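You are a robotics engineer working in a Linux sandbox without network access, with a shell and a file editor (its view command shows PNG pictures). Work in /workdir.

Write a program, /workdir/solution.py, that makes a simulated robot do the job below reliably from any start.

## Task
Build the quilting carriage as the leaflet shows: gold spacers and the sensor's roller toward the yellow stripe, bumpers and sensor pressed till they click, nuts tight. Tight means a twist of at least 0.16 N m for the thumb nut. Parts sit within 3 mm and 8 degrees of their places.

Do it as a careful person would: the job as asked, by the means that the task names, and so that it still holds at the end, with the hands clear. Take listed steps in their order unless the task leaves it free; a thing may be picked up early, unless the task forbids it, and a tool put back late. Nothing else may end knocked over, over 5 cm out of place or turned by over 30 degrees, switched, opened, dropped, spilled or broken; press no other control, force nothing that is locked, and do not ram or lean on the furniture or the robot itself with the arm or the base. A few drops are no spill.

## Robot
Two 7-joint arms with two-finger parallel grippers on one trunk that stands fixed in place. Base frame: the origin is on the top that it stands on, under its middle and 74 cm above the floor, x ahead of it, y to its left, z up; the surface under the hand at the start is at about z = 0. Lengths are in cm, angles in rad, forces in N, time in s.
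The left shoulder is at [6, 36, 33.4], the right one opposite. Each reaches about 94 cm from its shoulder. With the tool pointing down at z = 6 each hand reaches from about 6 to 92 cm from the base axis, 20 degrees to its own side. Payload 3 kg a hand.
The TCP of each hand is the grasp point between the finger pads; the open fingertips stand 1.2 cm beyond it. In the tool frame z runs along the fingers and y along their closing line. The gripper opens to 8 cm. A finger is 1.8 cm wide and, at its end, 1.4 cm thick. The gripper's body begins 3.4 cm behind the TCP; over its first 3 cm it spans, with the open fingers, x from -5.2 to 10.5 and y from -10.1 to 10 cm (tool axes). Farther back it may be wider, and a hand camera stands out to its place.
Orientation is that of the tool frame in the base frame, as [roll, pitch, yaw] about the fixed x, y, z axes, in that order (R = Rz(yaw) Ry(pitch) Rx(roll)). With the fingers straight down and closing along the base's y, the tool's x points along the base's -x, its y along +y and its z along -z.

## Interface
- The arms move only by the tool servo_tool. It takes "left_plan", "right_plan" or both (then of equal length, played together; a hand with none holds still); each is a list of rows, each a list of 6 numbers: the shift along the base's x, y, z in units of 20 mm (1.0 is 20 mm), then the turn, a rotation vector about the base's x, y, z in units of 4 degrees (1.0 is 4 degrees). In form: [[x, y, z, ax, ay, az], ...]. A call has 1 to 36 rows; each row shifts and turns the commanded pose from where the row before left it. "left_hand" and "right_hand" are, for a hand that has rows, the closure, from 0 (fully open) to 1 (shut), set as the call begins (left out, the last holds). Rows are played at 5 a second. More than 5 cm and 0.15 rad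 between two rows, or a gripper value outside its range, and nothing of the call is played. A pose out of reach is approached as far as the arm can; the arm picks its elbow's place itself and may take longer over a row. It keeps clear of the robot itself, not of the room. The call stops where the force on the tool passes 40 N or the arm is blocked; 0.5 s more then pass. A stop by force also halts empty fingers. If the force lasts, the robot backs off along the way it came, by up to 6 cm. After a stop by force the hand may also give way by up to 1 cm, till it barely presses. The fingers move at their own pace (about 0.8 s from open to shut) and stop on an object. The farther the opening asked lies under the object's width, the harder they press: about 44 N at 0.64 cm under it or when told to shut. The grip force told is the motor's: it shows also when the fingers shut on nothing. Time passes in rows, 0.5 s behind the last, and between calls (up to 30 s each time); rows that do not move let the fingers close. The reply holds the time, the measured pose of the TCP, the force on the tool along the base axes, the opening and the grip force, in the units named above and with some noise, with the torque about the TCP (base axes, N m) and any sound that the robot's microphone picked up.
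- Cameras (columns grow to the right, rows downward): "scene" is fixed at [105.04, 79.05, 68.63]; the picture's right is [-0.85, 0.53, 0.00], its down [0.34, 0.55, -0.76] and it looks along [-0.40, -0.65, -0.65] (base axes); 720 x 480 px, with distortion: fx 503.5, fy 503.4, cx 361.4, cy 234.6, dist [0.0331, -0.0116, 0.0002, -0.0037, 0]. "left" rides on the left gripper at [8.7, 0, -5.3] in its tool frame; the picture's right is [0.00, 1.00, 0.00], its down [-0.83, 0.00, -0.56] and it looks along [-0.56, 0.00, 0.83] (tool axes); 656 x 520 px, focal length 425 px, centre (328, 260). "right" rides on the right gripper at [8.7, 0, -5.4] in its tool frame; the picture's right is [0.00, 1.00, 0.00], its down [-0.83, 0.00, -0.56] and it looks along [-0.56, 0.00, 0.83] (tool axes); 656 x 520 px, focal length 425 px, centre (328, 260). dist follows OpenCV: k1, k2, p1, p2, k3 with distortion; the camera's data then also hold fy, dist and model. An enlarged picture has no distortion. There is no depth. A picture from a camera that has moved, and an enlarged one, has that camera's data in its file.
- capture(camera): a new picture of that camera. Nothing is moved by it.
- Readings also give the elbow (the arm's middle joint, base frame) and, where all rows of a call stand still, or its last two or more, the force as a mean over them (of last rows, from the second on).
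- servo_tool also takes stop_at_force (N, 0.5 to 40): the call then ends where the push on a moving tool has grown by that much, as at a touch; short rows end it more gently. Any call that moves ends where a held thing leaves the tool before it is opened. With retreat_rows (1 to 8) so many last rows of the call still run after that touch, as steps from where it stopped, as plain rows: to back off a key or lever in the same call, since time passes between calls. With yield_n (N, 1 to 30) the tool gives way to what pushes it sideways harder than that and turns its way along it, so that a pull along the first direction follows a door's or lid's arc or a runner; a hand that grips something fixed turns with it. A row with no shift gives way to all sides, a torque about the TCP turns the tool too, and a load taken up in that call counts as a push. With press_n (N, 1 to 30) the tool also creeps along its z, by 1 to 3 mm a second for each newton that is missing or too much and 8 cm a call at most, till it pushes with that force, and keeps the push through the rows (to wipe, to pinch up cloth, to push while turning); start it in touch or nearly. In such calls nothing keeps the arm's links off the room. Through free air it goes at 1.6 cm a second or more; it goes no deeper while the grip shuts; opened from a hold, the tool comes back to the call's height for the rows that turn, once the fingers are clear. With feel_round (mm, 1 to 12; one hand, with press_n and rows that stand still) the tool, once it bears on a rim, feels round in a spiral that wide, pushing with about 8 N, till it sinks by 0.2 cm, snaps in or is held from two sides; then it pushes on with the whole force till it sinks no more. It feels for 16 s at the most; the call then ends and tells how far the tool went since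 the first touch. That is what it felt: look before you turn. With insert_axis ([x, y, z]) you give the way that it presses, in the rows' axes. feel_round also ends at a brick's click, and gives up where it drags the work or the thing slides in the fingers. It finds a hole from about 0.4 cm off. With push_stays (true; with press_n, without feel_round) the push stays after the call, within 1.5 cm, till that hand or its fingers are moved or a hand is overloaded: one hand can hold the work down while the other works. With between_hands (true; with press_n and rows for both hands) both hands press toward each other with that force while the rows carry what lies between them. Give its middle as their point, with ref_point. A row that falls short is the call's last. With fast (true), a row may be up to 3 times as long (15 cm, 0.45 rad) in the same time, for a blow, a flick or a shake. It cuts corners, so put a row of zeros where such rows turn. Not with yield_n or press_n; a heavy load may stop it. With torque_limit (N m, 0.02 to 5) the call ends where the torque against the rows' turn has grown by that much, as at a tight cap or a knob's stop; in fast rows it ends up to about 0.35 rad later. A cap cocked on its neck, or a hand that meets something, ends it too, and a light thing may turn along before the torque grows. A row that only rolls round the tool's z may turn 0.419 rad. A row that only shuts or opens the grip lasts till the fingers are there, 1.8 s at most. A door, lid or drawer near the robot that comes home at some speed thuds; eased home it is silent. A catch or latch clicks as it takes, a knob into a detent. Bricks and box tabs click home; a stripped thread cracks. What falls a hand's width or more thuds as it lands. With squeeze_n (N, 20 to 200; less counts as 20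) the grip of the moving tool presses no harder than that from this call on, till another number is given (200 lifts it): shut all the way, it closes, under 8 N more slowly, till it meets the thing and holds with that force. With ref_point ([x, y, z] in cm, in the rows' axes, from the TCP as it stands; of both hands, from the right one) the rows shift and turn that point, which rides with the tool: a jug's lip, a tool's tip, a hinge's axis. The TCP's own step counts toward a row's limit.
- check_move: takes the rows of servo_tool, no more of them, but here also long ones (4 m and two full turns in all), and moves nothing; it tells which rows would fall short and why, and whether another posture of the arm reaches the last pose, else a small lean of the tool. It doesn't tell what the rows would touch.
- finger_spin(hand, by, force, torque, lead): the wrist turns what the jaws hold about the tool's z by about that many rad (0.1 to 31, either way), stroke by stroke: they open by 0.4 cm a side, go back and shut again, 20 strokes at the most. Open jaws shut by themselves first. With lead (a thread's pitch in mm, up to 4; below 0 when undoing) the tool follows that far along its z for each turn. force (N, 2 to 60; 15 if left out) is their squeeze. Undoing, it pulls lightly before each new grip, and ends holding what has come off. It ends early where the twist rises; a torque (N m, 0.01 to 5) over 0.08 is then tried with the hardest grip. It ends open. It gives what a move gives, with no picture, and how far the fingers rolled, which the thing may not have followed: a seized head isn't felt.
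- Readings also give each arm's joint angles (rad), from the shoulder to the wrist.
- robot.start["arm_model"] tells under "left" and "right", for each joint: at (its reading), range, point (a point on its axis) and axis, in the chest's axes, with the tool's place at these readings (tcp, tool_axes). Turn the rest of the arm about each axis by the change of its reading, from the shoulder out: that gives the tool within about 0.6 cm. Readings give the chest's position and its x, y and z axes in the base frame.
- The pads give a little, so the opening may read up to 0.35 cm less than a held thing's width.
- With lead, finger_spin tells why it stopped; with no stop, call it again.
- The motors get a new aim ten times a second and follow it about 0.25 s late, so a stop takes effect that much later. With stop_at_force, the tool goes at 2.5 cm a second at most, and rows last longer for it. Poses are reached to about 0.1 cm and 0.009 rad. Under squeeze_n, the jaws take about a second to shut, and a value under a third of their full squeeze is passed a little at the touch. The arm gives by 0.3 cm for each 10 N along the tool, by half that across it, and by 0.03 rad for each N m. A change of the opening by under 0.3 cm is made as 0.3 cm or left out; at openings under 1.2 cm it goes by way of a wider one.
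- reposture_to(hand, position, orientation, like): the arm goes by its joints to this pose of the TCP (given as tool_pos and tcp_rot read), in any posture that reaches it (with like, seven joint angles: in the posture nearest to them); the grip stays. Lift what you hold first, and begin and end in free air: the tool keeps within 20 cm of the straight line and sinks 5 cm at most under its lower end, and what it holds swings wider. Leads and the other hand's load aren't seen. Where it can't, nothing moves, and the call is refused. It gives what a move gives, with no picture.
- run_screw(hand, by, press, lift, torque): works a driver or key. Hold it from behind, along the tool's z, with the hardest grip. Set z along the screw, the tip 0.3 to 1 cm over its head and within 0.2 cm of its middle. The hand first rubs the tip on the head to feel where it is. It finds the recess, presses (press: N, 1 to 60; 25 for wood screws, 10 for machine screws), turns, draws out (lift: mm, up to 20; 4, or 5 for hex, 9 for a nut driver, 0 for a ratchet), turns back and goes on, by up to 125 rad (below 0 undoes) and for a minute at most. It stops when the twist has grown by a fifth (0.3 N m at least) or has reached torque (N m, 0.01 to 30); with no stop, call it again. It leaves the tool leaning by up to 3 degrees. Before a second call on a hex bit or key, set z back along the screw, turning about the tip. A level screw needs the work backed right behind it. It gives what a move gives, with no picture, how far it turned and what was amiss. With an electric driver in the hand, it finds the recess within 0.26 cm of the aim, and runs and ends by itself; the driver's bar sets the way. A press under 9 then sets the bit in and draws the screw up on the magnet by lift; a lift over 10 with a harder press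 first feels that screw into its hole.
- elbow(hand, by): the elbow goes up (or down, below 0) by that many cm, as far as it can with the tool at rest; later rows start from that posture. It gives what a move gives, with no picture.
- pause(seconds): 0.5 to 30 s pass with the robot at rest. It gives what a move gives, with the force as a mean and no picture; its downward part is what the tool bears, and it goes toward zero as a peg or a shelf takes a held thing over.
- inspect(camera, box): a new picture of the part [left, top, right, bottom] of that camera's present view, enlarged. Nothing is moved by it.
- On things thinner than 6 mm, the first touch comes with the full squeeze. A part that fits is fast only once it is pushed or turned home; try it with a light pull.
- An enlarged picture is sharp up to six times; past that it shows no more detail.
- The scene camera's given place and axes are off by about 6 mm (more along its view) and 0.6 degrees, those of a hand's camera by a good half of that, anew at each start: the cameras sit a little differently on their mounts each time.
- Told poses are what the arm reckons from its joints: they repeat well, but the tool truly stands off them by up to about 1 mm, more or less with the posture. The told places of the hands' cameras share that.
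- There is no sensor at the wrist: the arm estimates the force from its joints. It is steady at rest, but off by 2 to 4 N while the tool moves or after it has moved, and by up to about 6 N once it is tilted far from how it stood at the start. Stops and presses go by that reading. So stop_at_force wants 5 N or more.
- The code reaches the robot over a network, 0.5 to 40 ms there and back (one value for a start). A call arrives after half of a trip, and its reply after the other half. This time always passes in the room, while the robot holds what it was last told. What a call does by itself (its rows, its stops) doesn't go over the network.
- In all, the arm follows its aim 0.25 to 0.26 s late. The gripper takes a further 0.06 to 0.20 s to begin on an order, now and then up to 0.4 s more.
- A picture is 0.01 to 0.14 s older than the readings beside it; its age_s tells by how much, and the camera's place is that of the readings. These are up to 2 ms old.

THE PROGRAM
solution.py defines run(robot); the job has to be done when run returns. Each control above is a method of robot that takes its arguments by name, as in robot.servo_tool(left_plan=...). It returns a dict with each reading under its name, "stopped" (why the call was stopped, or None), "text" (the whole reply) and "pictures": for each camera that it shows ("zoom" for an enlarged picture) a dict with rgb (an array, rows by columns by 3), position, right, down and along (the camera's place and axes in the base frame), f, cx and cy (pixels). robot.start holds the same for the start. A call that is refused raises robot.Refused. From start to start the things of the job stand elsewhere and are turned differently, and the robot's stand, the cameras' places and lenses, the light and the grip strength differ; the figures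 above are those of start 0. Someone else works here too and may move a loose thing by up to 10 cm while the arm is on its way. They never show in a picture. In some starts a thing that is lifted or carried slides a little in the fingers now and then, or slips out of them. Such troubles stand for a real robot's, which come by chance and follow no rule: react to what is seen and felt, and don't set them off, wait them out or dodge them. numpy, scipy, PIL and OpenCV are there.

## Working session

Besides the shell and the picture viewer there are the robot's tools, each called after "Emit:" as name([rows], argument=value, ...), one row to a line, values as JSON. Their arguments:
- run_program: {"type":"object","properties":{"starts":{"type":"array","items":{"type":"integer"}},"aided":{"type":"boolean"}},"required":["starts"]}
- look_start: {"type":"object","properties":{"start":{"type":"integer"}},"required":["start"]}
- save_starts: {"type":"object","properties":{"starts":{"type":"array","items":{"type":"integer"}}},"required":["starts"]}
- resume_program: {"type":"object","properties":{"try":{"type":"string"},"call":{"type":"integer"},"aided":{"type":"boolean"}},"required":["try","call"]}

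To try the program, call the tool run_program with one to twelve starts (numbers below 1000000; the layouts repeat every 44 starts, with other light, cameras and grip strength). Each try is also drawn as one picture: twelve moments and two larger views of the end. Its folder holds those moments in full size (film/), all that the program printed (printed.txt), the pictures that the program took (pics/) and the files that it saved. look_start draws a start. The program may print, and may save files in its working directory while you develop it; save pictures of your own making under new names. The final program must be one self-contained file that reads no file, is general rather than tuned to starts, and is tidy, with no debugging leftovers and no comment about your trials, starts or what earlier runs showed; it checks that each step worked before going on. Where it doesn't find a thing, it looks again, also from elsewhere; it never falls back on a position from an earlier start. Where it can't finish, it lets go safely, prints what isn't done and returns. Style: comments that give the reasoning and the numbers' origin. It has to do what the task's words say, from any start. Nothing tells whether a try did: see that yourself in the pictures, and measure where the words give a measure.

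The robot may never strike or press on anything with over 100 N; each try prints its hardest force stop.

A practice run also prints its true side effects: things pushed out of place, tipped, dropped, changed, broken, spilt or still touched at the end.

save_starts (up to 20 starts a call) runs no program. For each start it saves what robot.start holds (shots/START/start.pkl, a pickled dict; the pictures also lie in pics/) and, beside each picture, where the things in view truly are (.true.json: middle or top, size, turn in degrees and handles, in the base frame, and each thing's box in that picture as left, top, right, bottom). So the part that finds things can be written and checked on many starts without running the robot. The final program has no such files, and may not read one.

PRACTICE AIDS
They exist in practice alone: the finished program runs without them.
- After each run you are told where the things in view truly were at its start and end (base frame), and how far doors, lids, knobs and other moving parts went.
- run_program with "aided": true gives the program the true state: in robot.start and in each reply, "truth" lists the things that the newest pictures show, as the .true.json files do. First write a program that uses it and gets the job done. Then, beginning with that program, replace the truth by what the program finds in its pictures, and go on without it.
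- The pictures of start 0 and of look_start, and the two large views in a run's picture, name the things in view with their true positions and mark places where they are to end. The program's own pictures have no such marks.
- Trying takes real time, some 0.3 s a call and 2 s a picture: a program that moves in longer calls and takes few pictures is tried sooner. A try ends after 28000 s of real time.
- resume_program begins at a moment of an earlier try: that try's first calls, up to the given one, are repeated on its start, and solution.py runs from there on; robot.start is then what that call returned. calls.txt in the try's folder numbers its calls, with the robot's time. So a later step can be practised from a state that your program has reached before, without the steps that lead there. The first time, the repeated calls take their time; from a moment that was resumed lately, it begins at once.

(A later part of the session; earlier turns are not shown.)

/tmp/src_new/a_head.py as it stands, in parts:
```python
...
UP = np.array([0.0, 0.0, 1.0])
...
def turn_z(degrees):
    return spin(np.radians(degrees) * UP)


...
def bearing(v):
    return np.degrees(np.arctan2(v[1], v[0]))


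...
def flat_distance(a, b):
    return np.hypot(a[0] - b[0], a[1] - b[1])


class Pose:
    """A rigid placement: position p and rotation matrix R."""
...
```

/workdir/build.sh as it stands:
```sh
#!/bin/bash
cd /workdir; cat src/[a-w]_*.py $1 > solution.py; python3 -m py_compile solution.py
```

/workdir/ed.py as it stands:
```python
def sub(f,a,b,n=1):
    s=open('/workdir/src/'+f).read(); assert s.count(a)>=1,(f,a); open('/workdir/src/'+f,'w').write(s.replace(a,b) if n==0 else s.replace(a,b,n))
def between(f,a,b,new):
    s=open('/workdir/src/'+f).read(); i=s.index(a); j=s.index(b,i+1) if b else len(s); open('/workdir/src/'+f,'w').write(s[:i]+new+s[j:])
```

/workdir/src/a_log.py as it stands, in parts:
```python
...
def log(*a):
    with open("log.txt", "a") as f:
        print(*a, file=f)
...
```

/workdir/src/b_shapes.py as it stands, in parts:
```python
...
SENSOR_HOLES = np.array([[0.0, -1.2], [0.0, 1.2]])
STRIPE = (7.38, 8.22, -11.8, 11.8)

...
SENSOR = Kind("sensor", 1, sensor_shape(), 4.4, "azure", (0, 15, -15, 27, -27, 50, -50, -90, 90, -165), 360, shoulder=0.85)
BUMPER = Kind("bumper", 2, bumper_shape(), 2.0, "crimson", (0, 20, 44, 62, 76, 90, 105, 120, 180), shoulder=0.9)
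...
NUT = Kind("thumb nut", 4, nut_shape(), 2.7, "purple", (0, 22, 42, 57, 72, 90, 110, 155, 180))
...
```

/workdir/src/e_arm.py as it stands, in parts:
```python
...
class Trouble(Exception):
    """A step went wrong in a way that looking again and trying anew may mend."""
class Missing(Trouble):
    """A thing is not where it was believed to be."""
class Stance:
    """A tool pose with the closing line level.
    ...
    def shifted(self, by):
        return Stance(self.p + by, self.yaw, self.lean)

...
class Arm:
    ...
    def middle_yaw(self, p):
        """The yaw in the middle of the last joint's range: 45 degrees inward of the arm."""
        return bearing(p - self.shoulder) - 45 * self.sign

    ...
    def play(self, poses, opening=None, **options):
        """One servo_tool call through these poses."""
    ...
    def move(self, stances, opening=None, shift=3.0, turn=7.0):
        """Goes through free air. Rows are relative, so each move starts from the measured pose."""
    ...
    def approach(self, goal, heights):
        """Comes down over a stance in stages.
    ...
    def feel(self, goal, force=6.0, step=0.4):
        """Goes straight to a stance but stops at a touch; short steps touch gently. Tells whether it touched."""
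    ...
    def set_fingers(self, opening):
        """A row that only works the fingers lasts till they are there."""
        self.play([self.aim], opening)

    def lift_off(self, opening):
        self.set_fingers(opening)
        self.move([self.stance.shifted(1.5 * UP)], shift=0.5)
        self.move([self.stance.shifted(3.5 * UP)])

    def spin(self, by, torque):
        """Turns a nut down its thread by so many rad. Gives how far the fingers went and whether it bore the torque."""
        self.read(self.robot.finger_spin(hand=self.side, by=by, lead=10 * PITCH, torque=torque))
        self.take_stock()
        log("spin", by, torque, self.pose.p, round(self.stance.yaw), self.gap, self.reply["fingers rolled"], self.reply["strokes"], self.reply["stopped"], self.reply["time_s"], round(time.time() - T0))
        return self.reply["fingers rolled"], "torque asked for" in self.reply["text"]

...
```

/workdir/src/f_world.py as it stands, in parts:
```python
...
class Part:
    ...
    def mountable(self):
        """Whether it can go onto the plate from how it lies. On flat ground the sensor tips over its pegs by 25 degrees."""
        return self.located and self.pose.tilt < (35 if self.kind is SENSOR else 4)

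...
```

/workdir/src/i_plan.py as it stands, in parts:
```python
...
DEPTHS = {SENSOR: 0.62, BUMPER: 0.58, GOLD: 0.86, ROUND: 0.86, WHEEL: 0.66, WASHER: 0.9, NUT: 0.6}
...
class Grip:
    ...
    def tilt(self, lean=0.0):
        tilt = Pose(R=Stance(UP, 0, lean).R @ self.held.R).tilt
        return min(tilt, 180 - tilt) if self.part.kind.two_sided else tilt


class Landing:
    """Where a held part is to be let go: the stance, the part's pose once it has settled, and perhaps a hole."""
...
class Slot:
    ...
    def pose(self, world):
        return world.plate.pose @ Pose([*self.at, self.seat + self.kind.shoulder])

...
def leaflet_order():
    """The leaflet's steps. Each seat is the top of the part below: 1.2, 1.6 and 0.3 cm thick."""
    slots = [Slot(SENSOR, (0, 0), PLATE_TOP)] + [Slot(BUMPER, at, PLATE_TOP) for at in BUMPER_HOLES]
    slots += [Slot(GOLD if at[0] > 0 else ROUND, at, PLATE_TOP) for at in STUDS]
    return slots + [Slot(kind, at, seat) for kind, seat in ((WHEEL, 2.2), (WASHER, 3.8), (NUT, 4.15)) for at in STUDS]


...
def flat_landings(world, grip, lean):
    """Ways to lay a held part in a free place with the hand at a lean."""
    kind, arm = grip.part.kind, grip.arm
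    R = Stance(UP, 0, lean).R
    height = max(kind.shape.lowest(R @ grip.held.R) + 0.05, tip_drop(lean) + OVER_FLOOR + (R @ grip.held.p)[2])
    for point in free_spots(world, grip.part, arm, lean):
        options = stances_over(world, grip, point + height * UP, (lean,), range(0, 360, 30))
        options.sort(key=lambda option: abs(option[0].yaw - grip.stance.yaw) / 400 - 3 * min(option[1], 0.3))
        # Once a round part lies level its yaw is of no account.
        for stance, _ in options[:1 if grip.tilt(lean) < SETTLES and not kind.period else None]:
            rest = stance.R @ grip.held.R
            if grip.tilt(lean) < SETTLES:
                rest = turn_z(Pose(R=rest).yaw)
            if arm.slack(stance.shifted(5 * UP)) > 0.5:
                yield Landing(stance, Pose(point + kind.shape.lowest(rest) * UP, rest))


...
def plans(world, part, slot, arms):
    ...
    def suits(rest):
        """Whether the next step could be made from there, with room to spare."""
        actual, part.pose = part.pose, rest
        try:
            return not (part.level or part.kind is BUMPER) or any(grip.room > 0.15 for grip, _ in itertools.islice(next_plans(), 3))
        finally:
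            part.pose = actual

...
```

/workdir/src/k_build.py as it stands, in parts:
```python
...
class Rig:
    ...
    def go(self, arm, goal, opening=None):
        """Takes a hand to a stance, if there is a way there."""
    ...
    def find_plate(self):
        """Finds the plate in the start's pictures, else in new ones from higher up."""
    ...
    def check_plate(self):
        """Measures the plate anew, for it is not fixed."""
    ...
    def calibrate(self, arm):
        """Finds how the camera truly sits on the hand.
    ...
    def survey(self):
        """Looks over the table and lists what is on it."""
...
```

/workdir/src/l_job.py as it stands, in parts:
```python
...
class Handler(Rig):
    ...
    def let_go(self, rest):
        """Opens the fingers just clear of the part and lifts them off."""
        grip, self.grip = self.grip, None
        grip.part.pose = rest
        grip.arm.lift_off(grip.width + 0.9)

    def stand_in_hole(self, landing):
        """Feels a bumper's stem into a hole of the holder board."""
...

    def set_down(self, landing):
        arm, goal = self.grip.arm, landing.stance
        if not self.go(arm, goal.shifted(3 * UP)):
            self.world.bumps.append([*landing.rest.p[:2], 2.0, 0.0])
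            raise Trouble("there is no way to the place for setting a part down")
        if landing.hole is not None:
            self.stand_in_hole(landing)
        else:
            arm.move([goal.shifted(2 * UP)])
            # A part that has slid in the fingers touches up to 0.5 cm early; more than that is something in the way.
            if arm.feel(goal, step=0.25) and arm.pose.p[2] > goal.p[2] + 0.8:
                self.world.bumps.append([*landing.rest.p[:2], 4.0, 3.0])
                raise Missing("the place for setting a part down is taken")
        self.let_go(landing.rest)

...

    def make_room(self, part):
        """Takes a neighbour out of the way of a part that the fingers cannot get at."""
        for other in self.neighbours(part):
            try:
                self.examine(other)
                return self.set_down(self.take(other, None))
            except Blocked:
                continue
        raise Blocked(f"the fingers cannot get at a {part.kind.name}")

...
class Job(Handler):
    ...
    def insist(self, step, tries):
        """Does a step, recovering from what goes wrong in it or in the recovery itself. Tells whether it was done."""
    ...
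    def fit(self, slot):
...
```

```bash
cd /workdir && python3 - <<'E'
from ed import *
sub('i_plan.py','''                rest = turn_z(Pose(R=rest).yaw)
''','''                rest = turn_z(Pose(R=rest).yaw) @ spin([0, np.radians(SENSOR_RESTS if kind is SENSOR else 0), 0])
''')
sub('i_plan.py','return not (part.level or part.kind is BUMPER)','return not (part.mountable or part.kind is BUMPER)')
sub('f_world.py','''        """Whether it can go onto the plate from how it lies. On flat ground the sensor tips over its pegs by 25 degrees."""
        return self.located and self.pose.tilt < (35 if self.kind is SENSOR else 4)''','''        """Whether it can go onto the plate from how it lies."""
        return self.located and self.pose.tilt < (SENSOR_RESTS + 10 if self.kind is SENSOR else 4)''')
sub('b_shapes.py','''STRIPE = (7.38''','''SENSOR_RESTS = 25    # on flat ground the sensor tips this far over its pegs, toward its roller
STRIPE = (7.38''')
between('l_job.py','    def set_down(self, landing):','    def make_room','''    def set_down(self, landing, surely_free=False):
        arm, goal = self.grip.arm, landing.stance
        if not self.go(arm, goal.shifted(3 * UP)):
            self.world.bumps.append([*landing.rest.p[:2], 2.0, 0.0])
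            raise Trouble("there is no way to the place for setting a part down")
        if landing.hole is not None:
            self.stand_in_hole(landing)
        # A part that has slid in the fingers mostly touches under 0.5 cm early; more may be something in the way.
        elif arm.feel(goal, step=0.25) and arm.pose.p[2] > goal.p[2] + 0.8 and not surely_free:
            self.world.bumps.append([*landing.rest.p[:2], 4.0, 3.0])
            raise Missing("the place for setting a part down is taken")
        self.let_go(landing.rest)

    def put_away(self):
        """Lays down what is held, as level as the hand can: in a free place, or else where it came from."""
        grip = self.grip
        lean = min(range(-30, 41, 10), key=lambda lean: abs(lean) if grip.part.kind is BUMPER or grip.rough else grip.tilt(lean))
        for landing in itertools.islice(flat_landings(self.world, grip, lean), 1):
            try:
                return self.set_down(landing)
            except Trouble:
                if not grip.arm.holding:
                    raise
                grip.arm.move([grip.arm.stance.shifted(3 * UP)])
        self.set_down(Landing(grip.stance, grip.origin), surely_free=True)

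''')
E
cat > src/x_twist.py <<'E'


def run(robot):
    job = Job(robot)
    job.find_plate()
    for arm in job.arms[::-1]:
        job.calibrate(arm)
    job.survey()
    order = leaflet_order()
    def truth(arm):
        r = robot.capture(camera=arm.side)
        T = r["truth"]
        if isinstance(T, dict):
            T = T.get(arm.side) or list(T.values())[0]
        return T
    lift0 = Arm.lift_off
    for slot in [order[i] for i in (4, 8, 12, 16)]:
        if not job.insist(lambda: job.fit(slot), 4):
            return
    job.check_plate()
    arm = [a for a in job.arms if not a.parked][0]
    seat = slot.pose(job.world).p + DEPTHS[NUT] * UP
    stance = Stance(seat, arm.middle_yaw(seat))
    def state():
        T = truth(arm)
        out = []
        for t in T:
            m = t.get("middle") or t.get("top")
            name = t.get("name", "")
            if ("nut" in name and flat_distance(m, seat) < 1.5) or "plate" in name:
                out.append((name[:9], [v for k, v in t.items() if "turn" in k], m[2]))
        return sorted(out)
    if job.go(arm, stance.shifted(5 * UP), 4.1):
        log("T", str(truth(arm))[:900])
        log("BEFORE", state())
        arm.approach(stance, (2, 1))
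        arm.feel(stance)
        arm.set_fingers(0)
        for step in [0] + [2] * 6 + [6] * 10 + [-6] * 6 + [-3] * 24:
            arm.stance = Stance(arm.stance.p, arm.stance.yaw + step)
            arm.play([arm.stance.pose] * 4)
            log("TW", round(bearing(arm.pose.R[:, 1]) - 90, 1), round(arm.reply[arm.side + "_moment"][2], 3), state())
        arm.lift_off(3.6)
E
./build.sh src/x_twist.py
```

```text
(no output)
```

Emit:
run_program(starts=[17,18], aided=true)

```text
start 17: the program crashed; ended at 372 s after 183 calls; force stops 0; side effects: none; picture: runs/026_start17/film.png
truly, at the start (base frame, cm): carriage plate middle [56.7, 12.4, 2.5], turned 92.0 degrees; hexagonal spacer middle [43.3, 2.1, 0.6], turned 151.0 degrees; steel washer middle [64.4, 34.5, 2.2], turned 90.0 degrees; grooved wheel middle [52.2, -20.6, 1.6], turned 90.0 degrees; hexagonal spacer middle [43.4, 11.4, 0.6], turned -166.0 degrees; grooved wheel middle [37.3, -18.0, 0.8], turned 66.0 degrees; steel washer middle [58.8, 34.5, 2.2], turned 90.0 degrees; round spacer middle [41.4, 7.0, 0.6], turned -22.0 degrees; steel washer middle [53.2, 34.5, 2.2], turned 90.0 degrees; grooved wheel middle [71.2, 12.3, 0.8], turned -62.0 degrees; round spacer middle [59.0, -29.2, 0.6], turned 38.0 degrees; grooved wheel middle [72.7, -22.6, 0.8], turned -14.0 degrees; steel washer middle [47.6, 34.5, 2.2], turned 90.0 degrees; thumb nut middle [65.5, 43.4, 2.0], turned 3.0 degrees; stitch sensor middle [50.9, 47.3, 2.2], turned 90.0 degrees; thumb nut middle [58.8, 40.3, 2.0], turned 90.0 degrees
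truly, at the end (base frame, cm): carriage plate middle [56.6, 12.3, 2.5], turned 91.0 degrees; steel washer middle [62.2, 4.9, 4.0], turned 87.0 degrees; grooved wheel middle [52.2, -20.6, 1.6], turned 90.0 degrees; hexagonal spacer middle [43.4, 11.4, 0.6], turned -166.0 degrees; steel washer middle [58.8, 34.5, 2.2], turned 90.0 degrees; round spacer middle [41.4, 7.0, 0.6], turned -22.0 degrees; steel washer middle [53.2, 34.5, 2.2], turned 90.0 degrees; grooved wheel middle [62.2, 4.9, 3.0], turned -63.0 degrees; round spacer middle [59.0, -29.2, 0.6], turned 38.0 degrees; grooved wheel middle [72.7, -22.6, 0.8], turned -14.0 degrees; steel washer middle [47.6, 34.5, 2.2], turned 90.0 degrees; thumb nut middle [65.5, 43.4, 2.0], turned 3.0 degrees; stitch sensor middle [50.9, 47.3, 2.2], turned 90.0 degrees; thumb nut middle [58.8, 40.3, 2.0], turned 90.0 degrees; thumb nut middle [53.2, 40.3, 2.0], turned 90.0 degrees; rubber bumper middle [54.2, 56.5, 1.0], turned 17.0 degrees
Traceback (most recent call last):
  File "solution.py", line 2177, in run
    log("BEFORE", state())
                  ~~~~~^^
  File "solution.py", line 2173, in state
    out.append((name[:9], [v for k, v in t.items() if "turn" in k], m[2]))
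                                                                    ~^^^
TypeError: 'NoneType' object is not subscriptable

start 18: the program crashed; ended at 457 s after 247 calls; force stops 0; side effects: none; picture: runs/026_start18/film.png
truly, at the start (base frame, cm): carriage plate middle [56.0, 14.0, 2.5], turned 90.0 degrees; hexagonal spacer middle [36.7, -27.4, 0.6], turned -35.0 degrees; steel washer middle [64.4, 34.5, 2.2], turned 90.0 degrees; grooved wheel middle [51.0, -21.0, 1.6], turned 90.0 degrees; hexagonal spacer middle [72.6, -14.4, 0.6], turned 50.0 degrees; grooved wheel middle [65.1, -8.3, 1.6], turned 11.0 degrees; steel washer middle [58.8, 34.5, 2.2], turned 90.0 degrees; round spacer middle [53.9, -1.6, 0.6], turned -87.0 degrees; steel washer middle [53.2, 34.5, 2.2], turned 90.0 degrees; grooved wheel middle [61.5, -32.3, 0.8], turned -20.0 degrees; round spacer middle [71.0, 5.1, 0.6], turned -106.0 degrees; grooved wheel middle [45.9, -8.4, 1.6], turned 81.0 degrees; steel washer middle [47.6, 34.5, 2.2], turned 90.0 degrees; thumb nut middle [71.0, 49.6, 0.8], turned 36.0 degrees; stitch sensor middle [50.9, 47.3, 2.2], turned 90.0 degrees; thumb nut middle [58.8, 40.3, 2.0], turned 90.0 degrees
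truly, at the end (base frame, cm): carriage plate middle [55.9, 14.0, 2.5], turned 90.0 degrees; steel washer middle [64.4, 34.5, 2.2], turned 90.0 degrees; grooved wheel middle [51.0, -21.0, 1.6], turned 90.0 degrees; grooved wheel middle [61.3, 6.4, 3.0], turned 11.0 degrees; steel washer middle [61.4, 6.4, 4.0], turned 89.0 degrees; round spacer middle [53.9, -1.6, 0.6], turned -87.0 degrees; steel washer middle [53.2, 34.5, 2.2], turned 90.0 degrees; grooved wheel middle [61.5, -32.3, 0.8], turned -20.0 degrees; round spacer middle [71.0, 5.1, 0.6], turned -106.0 degrees; grooved wheel middle [45.9, -8.4, 1.6], turned 82.0 degrees; steel washer middle [47.6, 34.5, 2.2], turned 90.0 degrees; thumb nut middle [71.0, 49.6, 0.8], turned 36.0 degrees; stitch sensor middle [50.9, 47.3, 2.2], turned 90.0 degrees; thumb nut middle [61.4, 6.4, 5.0], turned 59.0 degrees; thumb nut middle [53.2, 40.3, 2.0], turned 90.0 degrees; rubber bumper middle [70.0, 24.3, 1.0], turned 179.0 degrees
trouble: a gold spacer has been moved
Traceback (most recent call last):
  File "solution.py", line 2177, in run
    log("BEFORE", state())
                  ~~~~~^^
  File "solution.py", line 2173, in state
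    out.append((name[:9], [v for k, v in t.items() if "turn" in k], m[2]))
                                                                    ~^^^
TypeError: 'NoneType' object is not subscriptable
```

```bash
cd /workdir && grep "^T " runs/026_start17/log.txt; tail -8 runs/026_start17/calls.txt | cut -c1-200;  tail -3 runs/026_start18/calls.txt | cut -c1-200; tail -5 runs/026_start17/log.txt | cut -c1-200; tail -4 runs/026_start18/log.txt | cut -c1-200
```

```text
T [{'name': 'carriage plate', 'centre': [56.6, 12.3, 2.5], 'size': [26.0, 17.0, 5.1], 'yaw': 91.0, 'tilt': 0, 'foot_top_z': [0.0, 5.1]}, {'name': 'hexagonal spacer', 'centre': [62.2, 4.9, 1.6], 'size': [2.0, 2.3, 1.2], 'yaw': 150.0, 'tilt': 0, 'foot_top_z': [1.0, 2.2]}, {'name': 'steel washer', 'centre': [62.2, 4.9, 4.0], 'size': [2.2, 2.2, 0.3], 'yaw': 87.0, 'tilt': 0, 'foot_top_z': [3.8, 4.1]}, {'name': 'grooved wheel', 'centre': [52.2, -20.6, 1.6], 'size': [4.8, 4.8, 1.6], 'yaw': 90.0, 'tilt': 0, 'foot_top_z': [0.8, 2.4]}, {'name': 'hexagonal spacer', 'centre': [43.4, 11.4, 0.6], 'size': [2.0, 2.3, 1.2], 'yaw': -166.0, 'tilt': 0, 'foot_top_z': [0.0, 1.2]}, {'name': 'grooved wheel', 'centre': [37.3, -18.0, 0.8], 'size': [4.8, 4.8, 1.6], 'yaw': 66.0, 'tilt': 0, 'foot_top_z': [0.0, 1.6]}, {'name': 'steel washer', 'centre': [58.8, 34.5, 2.2], 'size': [2.2, 2.2, 0.3], 'yaw': 90.0, 'tilt': 0,
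176 366.6 s inspect
177 366.9 s check_move
178 368.6 s servo_tool
179 368.6 s capture
180 369.6 s check_move
181 371.7 s servo_tool
182 371.7 s capture
183 371.8 s capture
245 457.3 s servo_tool
246 457.3 s capture
247 457.3 s capture
axis 0.55 0.03
   l 6  [57.21 12.99 22.25] miss [ 0.03 -0.01  0.  ] gap 3.59 q3 0.5 sag 0  
plate 0.9 [56.62 12.22  0.01] 0.97
   l 8  [62.18  4.76 10.77] miss [-0.07 -0.05 -0.03] gap 4.09 q3 0.4 sag 1  
T [{'name': 'carriage plate', 'centre': [56.6, 12.3, 2.5], 'size': [26.0, 17.0, 5.1], 'yaw': 91.0, 'tilt': 0, 'foot_top_z': [0.0, 5.1]}, {'name': 'hexagonal spacer', 'centre': [62.2, 4.9, 1.6], 'size'
   l 6  [56.68 14.27 22.24] miss [-0.02  0.02 -0.01] gap 3.55 q3 0.7 sag 0  
plate 0.95 [55.97 13.96 -0.02] -0.39
   l 14  [61.44  6.45 10.8 ] miss [0.02 0.02 0.  ] gap 4.06 q3 0.4 sag 1  
T [{'name': 'carriage plate', 'centre': [55.9, 14.0, 2.5], 'size': [26.0, 17.0, 5.1], 'yaw': 90.0, 'tilt': 0, 'foot_top_z': [0.0, 5.1]}, {'name': 'hexagonal spacer', 'centre': [36.7, -27.4, 0.6], 'siz
```

```bash
cd /workdir && cat > /tmp/tw.py <<'E'
import numpy as np
def run(robot):
    r = robot.pause(seconds=0.5)
    side = "left" if r["left_tool_pos"][2] < 15 else "right"
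    p = np.array(r[side + "_tool_pos"])
    f = open("log.txt", "w")
    def state():
        T = robot.capture(camera=side)["truth"]
        return sorted((t["name"][:9], t["yaw"], t["centre"][2]) for t in T if "plate" in t["name"] or (np.hypot(t["centre"][0]-p[0], t["centre"][1]-p[1]) < 1.5 and "wheel" not in t["name"] and "spacer" not in t["name"]))
    print("BEFORE", state(), file=f)
    robot.servo_tool(**{side + "_plan": [[0, 0, -0.25, 0, 0, 0]] * 10})
    robot.servo_tool(**{side + "_plan": [[0] * 6], side + "_hand": 1.0})
    for step in [0] + [2] * 6 + [6] * 10 + [-6] * 6 + [-3] * 24:
        r = robot.servo_tool(**{side + "_plan": [[0, 0, 0, 0, 0, step / 4]] + [[0] * 6] * 3})
        print("TW", round(np.degrees(r[side + "_tcp_rot"][2]) % 360, 1), r[side + "_moment"][2], r[side+"_tool_pos"][2], state(), file=f, flush=True)
E
cp /tmp/tw.py solution.py
```

```text
(no output)
```

Emit:
resume_program(try="026_start17", call=181, aided=true)

```text
start 17: the program ran to its end; ended at 440 s after 98 calls; force stops 0; side effects: carriage nut3 is still touched; picture: runs/027_start17/film.png
truly, at the start (base frame, cm): carriage plate middle [56.7, 12.4, 2.5], turned 92.0 degrees; hexagonal spacer middle [43.3, 2.1, 0.6], turned 151.0 degrees; steel washer middle [64.4, 34.5, 2.2], turned 90.0 degrees; grooved wheel middle [52.2, -20.6, 1.6], turned 90.0 degrees; hexagonal spacer middle [43.4, 11.4, 0.6], turned -166.0 degrees; grooved wheel middle [37.3, -18.0, 0.8], turned 66.0 degrees; steel washer middle [58.8, 34.5, 2.2], turned 90.0 degrees; round spacer middle [41.4, 7.0, 0.6], turned -22.0 degrees; steel washer middle [53.2, 34.5, 2.2], turned 90.0 degrees; grooved wheel middle [71.2, 12.3, 0.8], turned -62.0 degrees; round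 spacer middle [59.0, -29.2, 0.6], turned 38.0 degrees; grooved wheel middle [72.7, -22.6, 0.8], turned -14.0 degrees; steel washer middle [47.6, 34.5, 2.2], turned 90.0 degrees; thumb nut middle [65.5, 43.4, 2.0], turned 3.0 degrees; stitch sensor middle [50.9, 47.3, 2.2], turned 90.0 degrees; thumb nut middle [58.8, 40.3, 2.0], turned 90.0 degrees
truly, at the end (base frame, cm): carriage plate middle [56.5, 12.3, 2.5], turned 91.0 degrees; steel washer middle [62.1, 4.8, 4.0], turned 87.0 degrees; grooved wheel middle [52.2, -20.6, 1.6], turned 90.0 degrees; hexagonal spacer middle [43.4, 11.4, 0.6], turned -166.0 degrees; steel washer middle [58.8, 34.5, 2.2], turned 90.0 degrees; round spacer middle [41.4, 7.0, 0.6], turned -22.0 degrees; steel washer middle [53.2, 34.5, 2.2], turned 90.0 degrees; grooved wheel middle [62.1, 4.8, 3.0], turned -63.0 degrees; round spacer middle [59.0, -29.2, 0.6], turned 38.0 degrees; grooved wheel middle [72.7, -22.6, 0.8], turned -14.0 degrees; steel washer middle [47.6, 34.5, 2.2], turned 90.0 degrees; thumb nut middle [65.5, 43.4, 2.0], turned 3.0 degrees; stitch sensor middle [50.9, 47.3, 2.2], turned 90.0 degrees; thumb nut middle [58.8, 40.3, 2.0], turned 90.0 degrees; thumb nut middle [53.2, 40.3, 2.0], turned 90.0 degrees; rubber bumper middle [54.2, 56.5, 1.0], turned 17.0 degrees
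```

```bash
cd /workdir && cat $(ls -d runs/027* | tail -1)/log.txt | sed "s/'carriage ', //; s/'steel was'/W/; s/'thumb nut'/N/"
```

```text
BEFORE [(91.0, 2.5), (W, 87.0, 4.0)]
TW 106.1 -0.04 5.75 [(91.0, 2.5), (W, 87.0, 4.0)]
TW 107.4 -0.35 5.75 [(91.0, 2.5), (W, 87.0, 4.0)]
TW 109.4 -0.33 5.75 [(91.0, 2.5), (W, 87.0, 4.0)]
TW 111.8 -0.26 5.74 [(91.0, 2.5), (W, 87.0, 4.0)]
TW 113.6 -0.29 5.74 [(91.0, 2.5), (W, 87.0, 4.0)]
TW 116.1 -0.27 5.75 [(91.0, 2.5), (W, 87.0, 4.0)]
TW 117.7 -0.39 5.76 [(91.0, 2.5), (W, 87.0, 4.0)]
TW 123.6 -0.48 5.78 [(91.0, 2.5), (W, 87.0, 4.0)]
TW 129.5 -0.43 5.79 [(91.0, 2.5), (W, 87.0, 4.0)]
TW 135.9 -0.44 5.79 [(91.0, 2.5), (W, 87.0, 4.0)]
TW 141.9 -0.25 5.81 [(91.0, 2.5), (W, 87.0, 4.0)]
TW 147.8 -0.15 5.82 [(91.0, 2.5), (W, 87.0, 4.0)]
TW 154.1 -0.12 5.82 [(91.0, 2.5), (W, 87.0, 4.0)]
TW 160.0 -0.35 5.82 [(91.0, 2.5), (W, 87.0, 4.0)]
TW 165.8 -0.34 5.83 [(91.0, 2.5), (W, 87.0, 4.0)]
TW 172.0 -0.38 5.83 [(91.0, 2.5), (W, 87.0, 4.0)]
TW 177.9 -0.28 5.83 [(91.0, 2.5), (W, 87.0, 4.0)]
TW 172.1 -0.29 5.83 [(91.0, 2.5), (W, 87.0, 4.0)]
TW 165.9 -0.3 5.83 [(91.0, 2.5), (W, 87.0, 4.0)]
TW 159.9 -0.16 5.82 [(91.0, 2.5), (W, 87.0, 4.0)]
TW 154.2 -0.2 5.82 [(91.0, 2.5), (W, 87.0, 4.0)]
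TW 148.2 -0.28 5.82 [(91.0, 2.5), (W, 87.0, 4.0)]
TW 142.3 -0.06 5.82 [(91.0, 2.5), (W, 87.0, 4.0)]
TW 139.2 -0.1 5.81 [(91.0, 2.5), (W, 87.0, 4.0)]
TW 136.5 -0.13 5.81 [(91.0, 2.5), (W, 87.0, 4.0)]
TW 133.3 -0.07 5.81 [(91.0, 2.5), (W, 87.0, 4.0)]
TW 130.5 0.13 5.81 [(91.0, 2.5), (W, 87.0, 4.0)]
TW 127.5 0.16 5.81 [(91.0, 2.5), (W, 87.0, 4.0)]
TW 124.3 0.19 5.81 [(91.0, 2.5), (W, 87.0, 4.0)]
TW 121.7 0.19 5.81 [(91.0, 2.5), (W, 87.0, 4.0)]
TW 118.4 0.16 5.81 [(91.0, 2.5), (W, 87.0, 4.0)]
TW 115.9 0.37 5.81 [(91.0, 2.5), (W, 87.0, 4.0)]
TW 112.8 0.33 5.79 [(91.0, 2.5), (W, 87.0, 4.0)]
TW 109.7 0.24 5.79 [(91.0, 2.5), (W, 87.0, 4.0)]
TW 106.8 0.12 5.79 [(91.0, 2.5), (W, 87.0, 4.0)]
TW 103.5 0.06 5.79 [(91.0, 2.5), (W, 87.0, 4.0)]
TW 100.2 0.02 5.79 [(91.0, 2.5), (W, 87.0, 4.0)]
TW 97.4 -0.06 5.79 [(91.0, 2.5), (W, 87.0, 4.0)]
TW 94.2 -0.11 5.79 [(91.0, 2.5), (W, 87.0, 4.0)]
TW 91.1 -0.1 5.79 [(91.0, 2.5), (W, 87.0, 4.0)]
TW 88.7 0.04 5.79 [(91.0, 2.5), (W, 87.0, 4.0)]
TW 85.7 0.32 5.79 [(91.0, 2.5), (W, 87.0, 4.0)]
TW 82.8 0.24 5.79 [(91.0, 2.5), (W, 87.0, 4.0)]
TW 79.6 0.17 5.79 [(91.0, 2.5), (W, 87.0, 4.0)]
TW 76.7 0.19 5.79 [(91.0, 2.5), (W, 87.0, 4.0)]
TW 73.5 0.07 5.8 [(91.0, 2.5), (W, 87.0, 4.0)]
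TW 70.2 0.0 5.8 [(91.0, 2.5), (W, 87.0, 4.0)]
```

Emit:
resume_program(try="026_start18", call=245, aided=true)

```text
start 18: the program ran to its end; ended at 526 s after 98 calls; force stops 0; side effects: carriage nut1 is still touched; picture: runs/028_start18/film.png
truly, at the start (base frame, cm): carriage plate middle [56.0, 14.0, 2.5], turned 90.0 degrees; hexagonal spacer middle [36.7, -27.4, 0.6], turned -35.0 degrees; steel washer middle [64.4, 34.5, 2.2], turned 90.0 degrees; grooved wheel middle [51.0, -21.0, 1.6], turned 90.0 degrees; hexagonal spacer middle [72.6, -14.4, 0.6], turned 50.0 degrees; grooved wheel middle [65.1, -8.3, 1.6], turned 11.0 degrees; steel washer middle [58.8, 34.5, 2.2], turned 90.0 degrees; round spacer middle [53.9, -1.6, 0.6], turned -87.0 degrees; steel washer middle [53.2, 34.5, 2.2], turned 90.0 degrees; grooved wheel middle [61.5, -32.3, 0.8], turned -20.0 degrees; round spacer middle [71.0, 5.1, 0.6], turned -106.0 degrees; grooved wheel middle [45.9, -8.4, 1.6], turned 81.0 degrees; steel washer middle [47.6, 34.5, 2.2], turned 90.0 degrees; thumb nut middle [71.0, 49.6, 0.8], turned 36.0 degrees; stitch sensor middle [50.9, 47.3, 2.2], turned 90.0 degrees; thumb nut middle [58.8, 40.3, 2.0], turned 90.0 degrees
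truly, at the end (base frame, cm): carriage plate middle [55.9, 13.9, 2.5], turned 90.0 degrees; steel washer middle [64.4, 34.5, 2.2], turned 90.0 degrees; grooved wheel middle [51.0, -21.0, 1.6], turned 90.0 degrees; grooved wheel middle [61.4, 6.4, 3.0], turned 11.0 degrees; steel washer middle [61.4, 6.4, 4.0], turned 89.0 degrees; steel washer middle [53.2, 34.5, 2.2], turned 90.0 degrees; grooved wheel middle [61.5, -32.3, 0.8], turned -20.0 degrees; round spacer middle [71.0, 5.1, 0.6], turned -106.0 degrees; steel washer middle [47.6, 34.5, 2.2], turned 90.0 degrees; thumb nut middle [71.0, 49.6, 0.8], turned 36.0 degrees; stitch sensor middle [50.9, 47.3, 2.2], turned 90.0 degrees; thumb nut middle [61.4, 6.4, 5.0], turned 59.0 degrees; thumb nut middle [53.2, 40.3, 2.0], turned 90.0 degrees; rubber bumper middle [70.0, 24.3, 1.0], turned 179.0 degrees; thumb nut middle [68.9, 41.2, 0.8], turned -94.0 degrees; rubber bumper middle [48.7, 30.2, 1.0], turned -124.0 degrees
```

```bash
cd /workdir && cat $(ls -d runs/028* | tail -1)/log.txt | sed "s/'carriage ', //; s/'steel was'/W/; s/'thumb nut'/N/"; grep -h "^spin\|TIGHT" runs/026_start1[78]/log.txt
```

```text
BEFORE [(90.0, 2.5), (W, 89.0, 4.0), (N, 59.0, 5.0)]
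TW 106.7 0.08 5.76 [(90.0, 2.5), (W, 89.0, 4.0), (N, 59.0, 5.0)]
TW 108.5 -0.26 5.79 [(90.0, 2.5), (W, 89.0, 4.0), (N, 61.0, 5.0)]
TW 110.6 -0.12 5.79 [(90.0, 2.5), (W, 89.0, 4.0), (N, 63.0, 5.0)]
TW 112.6 0.03 5.79 [(90.0, 2.5), (W, 89.0, 4.0), (N, 64.0, 5.0)]
TW 114.5 0.16 5.79 [(90.0, 2.5), (W, 89.0, 4.0), (N, 66.0, 5.0)]
TW 116.7 -0.15 5.79 [(90.0, 2.5), (W, 89.0, 4.0), (N, 68.0, 5.0)]
TW 118.5 -0.15 5.8 [(90.0, 2.5), (W, 89.0, 4.0), (N, 70.0, 5.0)]
TW 124.8 -0.06 5.8 [(90.0, 2.5), (W, 89.0, 4.0), (N, 76.0, 5.0)]
TW 130.8 0.14 5.8 [(90.0, 2.5), (W, 89.0, 4.0), (N, 82.0, 5.0)]
TW 137.0 0.17 5.8 [(90.0, 2.5), (W, 89.0, 4.0), (N, 89.0, 5.0)]
TW 143.1 0.29 5.8 [(90.0, 2.5), (W, 89.0, 4.0), (N, 95.0, 5.0)]
TW 148.8 0.03 5.8 [(90.0, 2.5), (W, 89.0, 4.0), (N, 101.0, 5.0)]
TW 155.0 0.16 5.81 [(90.0, 2.5), (W, 89.0, 4.0), (N, 107.0, 5.0)]
TW 160.8 0.21 5.81 [(90.0, 2.5), (W, 89.0, 4.0), (N, 113.0, 5.0)]
TW 166.8 0.07 5.81 [(90.0, 2.5), (W, 89.0, 4.0), (N, 119.0, 5.0)]
TW 173.0 0.02 5.81 [(90.0, 2.5), (W, 89.0, 4.0), (N, 126.0, 5.0)]
TW 178.8 0.13 5.81 [(90.0, 2.5), (W, 89.0, 4.0), (N, 132.0, 5.0)]
TW 173.1 0.0 5.81 [(90.0, 2.5), (W, 89.0, 4.0), (N, 126.0, 5.0)]
TW 167.0 0.23 5.81 [(90.0, 2.5), (W, 89.0, 4.0), (N, 120.0, 5.0)]
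TW 160.8 0.03 5.81 [(90.0, 2.5), (W, 89.0, 4.0), (N, 114.0, 5.0)]
TW 155.1 0.09 5.81 [(90.0, 2.5), (W, 89.0, 4.0), (N, 108.0, 5.0)]
TW 149.2 -0.05 5.81 [(90.0, 2.5), (W, 89.0, 4.0), (N, 102.0, 5.0)]
TW 142.9 -0.04 5.81 [(90.0, 2.5), (W, 89.0, 4.0), (N, 96.0, 5.0)]
TW 140.0 -0.07 5.8 [(90.0, 2.5), (W, 89.0, 4.0), (N, 93.0, 5.0)]
TW 136.9 0.07 5.8 [(90.0, 2.5), (W, 89.0, 4.0), (N, 90.0, 5.0)]
TW 134.2 -0.14 5.8 [(90.0, 2.5), (W, 89.0, 4.0), (N, 88.0, 5.0)]
TW 131.0 0.09 5.8 [(90.0, 2.5), (W, 89.0, 4.0), (N, 84.0, 5.0)]
TW 128.0 -0.02 5.8 [(90.0, 2.5), (W, 89.0, 4.0), (N, 81.0, 5.0)]
TW 125.2 0.22 5.8 [(90.0, 2.5), (W, 89.0, 4.0), (N, 79.0, 5.0)]
TW 122.2 0.25 5.8 [(90.0, 2.5), (W, 89.0, 4.0), (N, 76.0, 5.0)]
TW 119.4 0.17 5.8 [(90.0, 2.5), (W, 89.0, 4.0), (N, 73.0, 5.0)]
TW 116.6 0.25 5.8 [(90.0, 2.5), (W, 89.0, 4.0), (N, 70.0, 5.0)]
TW 113.6 0.22 5.8 [(90.0, 2.5), (W, 89.0, 4.0), (N, 68.0, 5.0)]
TW 110.4 0.23 5.8 [(90.0, 2.5), (W, 89.0, 4.0), (N, 65.0, 5.0)]
TW 107.6 0.38 5.79 [(90.0, 2.5), (W, 89.0, 4.0), (N, 63.0, 5.0)]
TW 104.4 0.37 5.79 [(90.0, 2.5), (W, 89.0, 4.0), (N, 60.0, 5.0)]
TW 101.7 0.33 5.79 [(90.0, 2.5), (W, 89.0, 4.0), (N, 59.0, 5.0)]
TW 99.0 0.58 5.79 [(90.0, 2.5), (W, 89.0, 4.0), (N, 59.0, 5.0)]
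TW 95.8 0.63 5.79 [(90.0, 2.5), (W, 89.0, 4.0), (N, 59.0, 5.0)]
TW 92.6 0.45 5.8 [(90.0, 2.5), (W, 89.0, 4.0), (N, 59.0, 5.0)]
TW 89.7 0.39 5.8 [(90.0, 2.5), (W, 89.0, 4.0), (N, 59.0, 5.0)]
TW 86.6 0.41 5.8 [(90.0, 2.5), (W, 89.0, 4.0), (N, 59.0, 5.0)]
TW 83.3 0.33 5.8 [(90.0, 2.5), (W, 89.0, 4.0), (N, 59.0, 5.0)]
TW 80.3 0.17 5.8 [(90.0, 2.5), (W, 89.0, 4.0), (N, 59.0, 5.0)]
TW 77.1 0.06 5.8 [(90.0, 2.5), (W, 89.0, 4.0), (N, 59.0, 5.0)]
TW 74.3 0.35 5.8 [(90.0, 2.5), (W, 89.0, 4.0), (N, 59.0, 5.0)]
TW 71.7 0.44 5.8 [(90.0, 2.5), (W, 89.0, 4.0), (N, 59.0, 5.0)]
spin 10.0 0.28 [62.4   5.14  6.25] -213 3.96 10.001 4 None 234.1 203
spin 10.0 0.28 [62.39  5.04  6.06] -246 4.07 10.001 4 None 274.5 240
spin 10.0 0.28 [62.31  5.03  5.94] -100 3.96 10.001 5 None 324.4 290
spin 10.0 0.28 [62.32  5.01  5.69] -125 3.98 7.61 5 the twist at the wrist rose to the torque asked for 362.9 331
TIGHT 37.613
spin 10.0 0.28 [61.42  6.52  6.35] -213 4.13 10.001 4 None 317.4 264
spin 10.0 0.28 [61.38  6.49  6.15] -246 4.13 10.001 4 None 357.5 305
spin 10.0 0.28 [61.4   6.52  5.97] -99 4.13 10.001 5 None 407.4 355
spin 10.0 0.28 [61.39  6.43  5.86] -168 4.17 8.325 5 the twist at the wrist rose to the torque asked for 447.5 394
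TIGHT 38.328
```

```bash
cd /workdir && grep -h "^spin" runs/0[12]*/log.txt | sed 's/^spin \([0-9.]*\) \([0-9.]*\) .*\] [-0-9]* [0-9.]* [-0-9.]* [0-9]* /\2 /; s/ [0-9.]* [0-9]*$//' | sort | uniq -c | sort -rn | cut -c1-200 | head -20; grep -h TIGHT runs/02[3-6]*/log.txt | awk '{printf "%.1f ",$2}'; echo; grep -h "^spin" runs/024*/log.txt | grep torque | awk '{print $(NF-14), $(NF-13)}' | sort -n | tr '\n' ';'
```

```text
    141 0.28 None
     46 0.28 the twist at the wrist rose to the torque asked for
      1 spin [-0.78  0.59  0.32] -190 3.95 ['fingers rolled: 2.374', 'strokes: 3', 'stopped: the twist at the wrist rose to the torque asked for'] 720.9 [-0.03, 0.04, 0.07] [0.4 0.5 0. ]
      1 spin [-0.69  0.58  0.37] 93 3.95 ['fingers rolled: 15.708', 'strokes: 6'] 696.3 [-0.07, -0.07, 0.07] [0.8 0.  0.1]
      1 spin [-0.49  0.38  0.24] 119 3.95 ['fingers rolled: 15.708', 'strokes: 6'] 416.8 [0.1, -0.06, 0.09] [-0.3 -0.6 -0.4]
      1 spin [-0.49  0.37  0.13] -180 3.95 ['fingers rolled: 2.356', 'strokes: 3', 'stopped: the twist at the wrist rose to the torque asked for'] 441.9 [0.05, -0.04, 0.05] [ 0.6 -0.1 -0.7]
      1 spin [-0.48  0.28  0.25] -76 4.06 ['fingers rolled: 3.211', 'strokes: 4', 'stopped: the twist at the wrist rose to the torque asked for'] 399.2 [0.03, 0.24, -0.04] [ 0.  -0.1  0.3]
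      1 spin [-0.45  0.37  0.32] 119 4.12 ['fingers rolled: 15.708', 'strokes: 6'] 366.3 [0.07, 0.17, -0.06] [0.5 0.2 1. ]
      1 spin [-0.37  0.4   0.62] 94 4.06 ['fingers rolled: 19.024', 'strokes: 7'] 634.0 [0.12, 0.02, 0.13] [ 0.9 -0.5 -1.1]
      1 spin [-0.33  0.24  0.45] 119 3.95 ['fingers rolled: 18.85', 'strokes: 7'] 355.1 [0.09, -0.03, 0.05] [ 1.1 -0.6  0. ]
      1 spin [-0.21  0.18  0.56] 120 4.12 ['fingers rolled: 18.85', 'strokes: 7'] 306.7 [0.08, 0.25, -0.06] [-0.4  0.2 -0.3]
      1 spin 2.0 0.28 [66.08  7.83  6.75] -130 3.92 (['fingers rolled: 2.007', 'strokes: 2'], ['stopped', 'fingers rolled', 'strokes']) None
      1 spin 2.0 0.28 [65.99  7.44  6.75] -188 3.95 (['fingers rolled: 2.007', 'strokes: 3'], ['stopped', 'fingers rolled', 'strokes']) None
      1 spin 2.0 0.28 [65.99  7.26  6.51] -227 4.06 (['fingers rolled: 2.007', 'strokes: 2'], ['stopped', 'fingers rolled', 'strokes']) None
      1 spin 2.0 0.28 [65.95  7.45  6.56] -189 3.95 (['fingers rolled: 2.007', 'strokes: 2'], ['stopped', 'fingers rolled', 'strokes']) None
      1 spin 2.0 0.28 [65.91  7.42  6.7 ] -218 3.95 (['fingers rolled: 2.007', 'strokes: 2'], ['stopped', 'fingers rolled', 'strokes']) None
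      1 spin 2.0 0.28 [65.87  7.62  6.66] -197 4.03 (['fingers rolled: 2.007', 'strokes: 3'], ['stopped', 'fingers rolled', 'strokes']) None
      1 spin 2.0 0.28 [65.84  7.55  6.57] -216 3.95 (['fingers rolled: 2.007', 'strokes: 2'], ['stopped', 'fingers rolled', 'strokes']) None
      1 spin 2.0 0.28 [65.76  7.46  6.53] -97 3.95 (['fingers rolled: 2.007', 'strokes: 2'], ['stopped', 'fingers rolled', 'strokes']) None
      1 spin 2.0 0.28 [63.74  8.18  6.7 ] -201 4.06 (['fingers rolled: 2.007', 'strokes: 2'], ['stopped', 'fingers rolled', 'strokes']) None
4.0 39.6 40.6 19.4 19.7 46.2 19.9 39.6 19.9 43.5 37.8 37.2 37.6 37.6 37.4 37.6 37.6 37.4 37.4 37.6 37.6 37.6 37.6 37.2 37.6 37.4 37.6 37.6 39.0 37.6 37.8 37.6 37.6 37.6 37.8 52.9 37.5 37.6 37.5 38.1 37.6 42.0 37.8 37.6 37.6 37.6 38.2 37.6 37.6 37.8 37.3 37.2 37.6 37.2 37.6 38.3 
0.035 2;2.932 6;7.156 5;7.156 5;7.173 5;7.173 6;7.33 5;7.348 5;7.348 5;7.348 5;7.348 5;7.453 5;7.505 5;7.592 5;7.61 5;7.61 5;7.61 5;7.61 5;7.61 5;7.61 5;7.61 5;7.61 5;7.61 5;7.61 5;7.61 5;7.61 5;7.61 5;7.61 5;7.61 5;7.61 5;7.61 5;7.61 5;7.61 5;7.61 5;7.61 6;7.627 5;7.784 5;7.784 5;7.784 5;7.784 6;7.784 6;8.063 5;8.186 5;9.023 8;
```

```bash
cd /workdir && for f in $(grep -l "TIGHT \(5[0-9]\|4[0-9]\|39\)" runs/024*/log.txt); do echo $f; grep -v "^   [lr] \|^    \[v" $f | grep -B14 -A3 "TIGHT \(5[0-9]\|4[0-9]\|39\)" | grep -v "^look\|^plan\|^plate"| cut -c1-190; done
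```

```text
runs/024_start5/log.txt
VERIFY thumb nut at (5.5, -7.5) on the plate 0.88 [-0.38  0.17  0.  ] 0.7 0
axis 0.56 0.03
===== thumb nut at (-5.5, 7.5) on the plate 1170.5 2350
grip 0.73 [-0.17  0.03 -0.04] 2.6 alt 0.93 [-0.1   0.04 -0.12] 0.3
sight 0.61 [-0.04 -0.16  0.  ]
nut touch [-0.02 -0.04 -0.12]
spin 10.0 0.28 [50.19 23.92  6.38] -199 4.1 10.001 4 None 1229.0 2505
spin 10.0 0.28 [50.18 24.07  6.08] -231 4.09 10.001 4 None 1269.1 2652
spin 10.0 0.28 [49.96 24.02  5.88] -85 4.06 10.001 5 None 1318.8 2800
spin 10.0 0.28 [50.09 24.17  5.89] -137 3.98 9.023 8 the twist at the wrist rose to the torque asked for 1377.0 2967
TIGHT 39.025999999999996
VERIFY thumb nut at (-5.5, 7.5) on the plate 0.89 [-0.44 -0.06  0.  ] 0.6 0
axis 0.58 0.04
===== thumb nut at (-5.5, -7.5) on the plate 1380.7 2973
runs/024_start55/log.txt
grip 0.93 [-0.04 -0.05 -0.01] 0.1 alt 0.93 [-0.02 -0.05 -0.02] 0.2
sight 0.73 [-0.05  0.07 -0.  ]
OFFSET injected
nut touch [ 0.05 -0.02 -0.02]
ROUND ['the left tool went since the first touch: [-0.3, 0.08, -0.12]', 'stops so far: 1, the hardest at 40 N', 'stopped in row 3 (left hand): the force on the tool passed its limit at 40 N 
spin 10.0 0.28 [61.26  6.4   6.46] -213 4.13 10.001 4 None 1410.9 2303
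spin 10.0 0.28 [61.25  6.34  6.11] -247 4.13 10.001 4 None 1451.3 2405
spin 10.0 0.28 [61.28  6.38  6.03] -100 4.13 10.001 5 None 1501.3 2554
spin 10.0 0.28 [61.3   6.22  5.87] -133 4.06 10.001 5 None 1543.7 2668
spin 10.0 0.28 [61.36  6.19  5.91] -171 3.98 10.001 8 None 1608.8 2910
spin 10.0 0.28 [61.15  6.1   5.86] 38 4.06 2.932 6 the twist at the wrist rose to the torque asked for 1655.9 3032
TIGHT 52.937
VERIFY thumb nut at (5.5, -7.5) on the plate 0.88 [-0.13 -0.26  0.  ] 0.5 0
axis 0.51 0.01
===== thumb nut at (-5.5, 7.5) on the plate 1659.4 3037
runs/024_start6/log.txt
axis 0.58 0.04
===== thumb nut at (-5.5, -7.5) on the plate 1297.6 2666
grip 0.68 [-0.02 -0.03 -0.03] 3.0 alt 0.91 [ 0.21 -0.07 -0.2 ] 0.4
sight 0.6 [0.07 0.02 0.  ]
nut touch [ 0.01 -0.02 -0.07]
spin 10.0 0.28 [50.73  4.68  6.35] -229 4.1 10.001 4 None 1356.8 2841
spin 10.0 0.28 [50.67  4.87  6.26] 98 4.1 10.001 4 None 1397.8 2962
spin 10.0 0.28 [50.53  4.73  5.71] -115 4.1 10.001 5 None 1447.5 3079
spin 10.0 0.28 [50.54  4.76  5.79] -149 4.07 10.001 5 None 1490.4 3191
spin 10.0 0.28 [50.82  4.76  5.65] -153 3.95 0.035 2 the twist at the wrist rose to the torque asked for 1503.1 3220
TIGHT 42.004
VERIFY thumb nut at (-5.5, -7.5) on the plate 0.89 [-0.23  0.02  0.  ] 0.7 0
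axis 0.62 0.05
DONE 3229
```

```bash
cd /workdir && for f in runs/02[2-6]*/log.txt; do awk -v f=$f '/^=====/{slot=$2" "$3} /slipped out/{print substr(f,6,12), slot, "|", substr(prev,1,110)} {prev=$0}' $f; done | sed 's/miss \[[^]]*\]//; s/gap.*sag [0-9-]*//' | cut -c1-130; grep -h TROUBLE runs/024*/log.txt | sort | uniq -c | sort -rn | cut -c1-150
```

```text
023_start8/l wheel at |    l 7  [66.72  6.47  9.41]   stopped in row 5 (left hand): the he
024_start12/ gold spacer |    l 4  [72.    8.45  2.68]   stopped in row 4 (left hand): the h
024_start12/ gold spacer |    l 9 {'stop_at_force': 12} [62.07  5.28  5.63]   stopped in row
024_start12/ wheel at |    l 9  [ 51.69 -10.47   8.67]   stopped in row 7 (left hand): th
024_start12/ wheel at |    r 16  [ 56.89 -14.07   9.35]   stopped in row 8 (right hand
024_start2/l thumb nut |    l 4  [60.66 52.9   4.14]   stopped in row 3 (left hand): the he
024_start4/l gold spacer |    l 15  [63.05 20.37  8.56]   stopped in row 15 (left hand): the 
024_start47/ gold spacer |    l 4  [ 35.25 -18.31   2.62]   stopped in row 4 (left hand): the
024_start47/ round spacer |    r 4  [74.89 -3.75  5.12]   stopped in row 4 (right hand): the h
024_start47/ wheel at |    l 4  [ 47.07 -12.98   5.99]   stopped in row 4 (left hand): th
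024_start5/l bumper at |    l 4  [ 32.96 -15.93   5.54]   stopped in row 4 (left hand): the
024_start55/ gold spacer |    l 4  [42.33 20.7   5.14]   stopped in row 4 (left hand): the he
024_start55/ gold spacer |    r 18  [ 64.57 -24.8    9.03]   stopped in row 5 (right hand): t
024_start55/ round spacer |    r 15  [ 40.36 -14.53   8.94]   stopped in row 7 (right hand)
024_start55/ washer at |    l 8  [50.59 21.48  8.89]   stopped in row 7 (left hand): the held 
024_start60/ sensor at |    l 11  [76.63 39.46  8.99]   stopped in row 8 (left hand): the 
024_start60/ sensor at |    l 9  [81.74 30.21  9.  ]   stopped in row 5 (left hand): the h
024_start60/ sensor at |    l 9  [82.11 30.75  9.03]   stopped in row 4 (left hand): the held
024_start64/ bumper at |    l 24  [62.73 25.64  9.03]   stopped in row 14 (left hand): 
024_start64/ gold spacer |    r 4  [ 44.06 -19.23   5.73]   stopped in row 4 (right hand): th
024_start64/ gold spacer |    l 4  [ 59.92 -10.15   3.48]   stopped in row 4 (left hand): the he
025_start60/ sensor at |    l 16  [41.83 -1.94  7.12]   stopped in row 15 (left hand): the 
025_start60/ sensor at |    l 9  [81.56 27.19  9.01]   stopped in row 3 (left hand): the he
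     20 TROUBLE a part slipped out of the fingers
      4 TROUBLE a sensor would not lie level
      2 TROUBLE no thumb nut where one was expected
      2 TROUBLE a bumper's stem missed the holder's hole
      1 TROUBLE the sensor did not click
      1 TROUBLE the left arm fell short: stopped in row 2 (left hand): the arm was blocked (forearm on something outside); the commanded pose is now t
      1 TROUBLE no gold spacer where one was expected
      1 TROUBLE a wheel has been moved
      1 TROUBLE a thumb nut has been moved
      1 TROUBLE a thumb nut did not find its place
```

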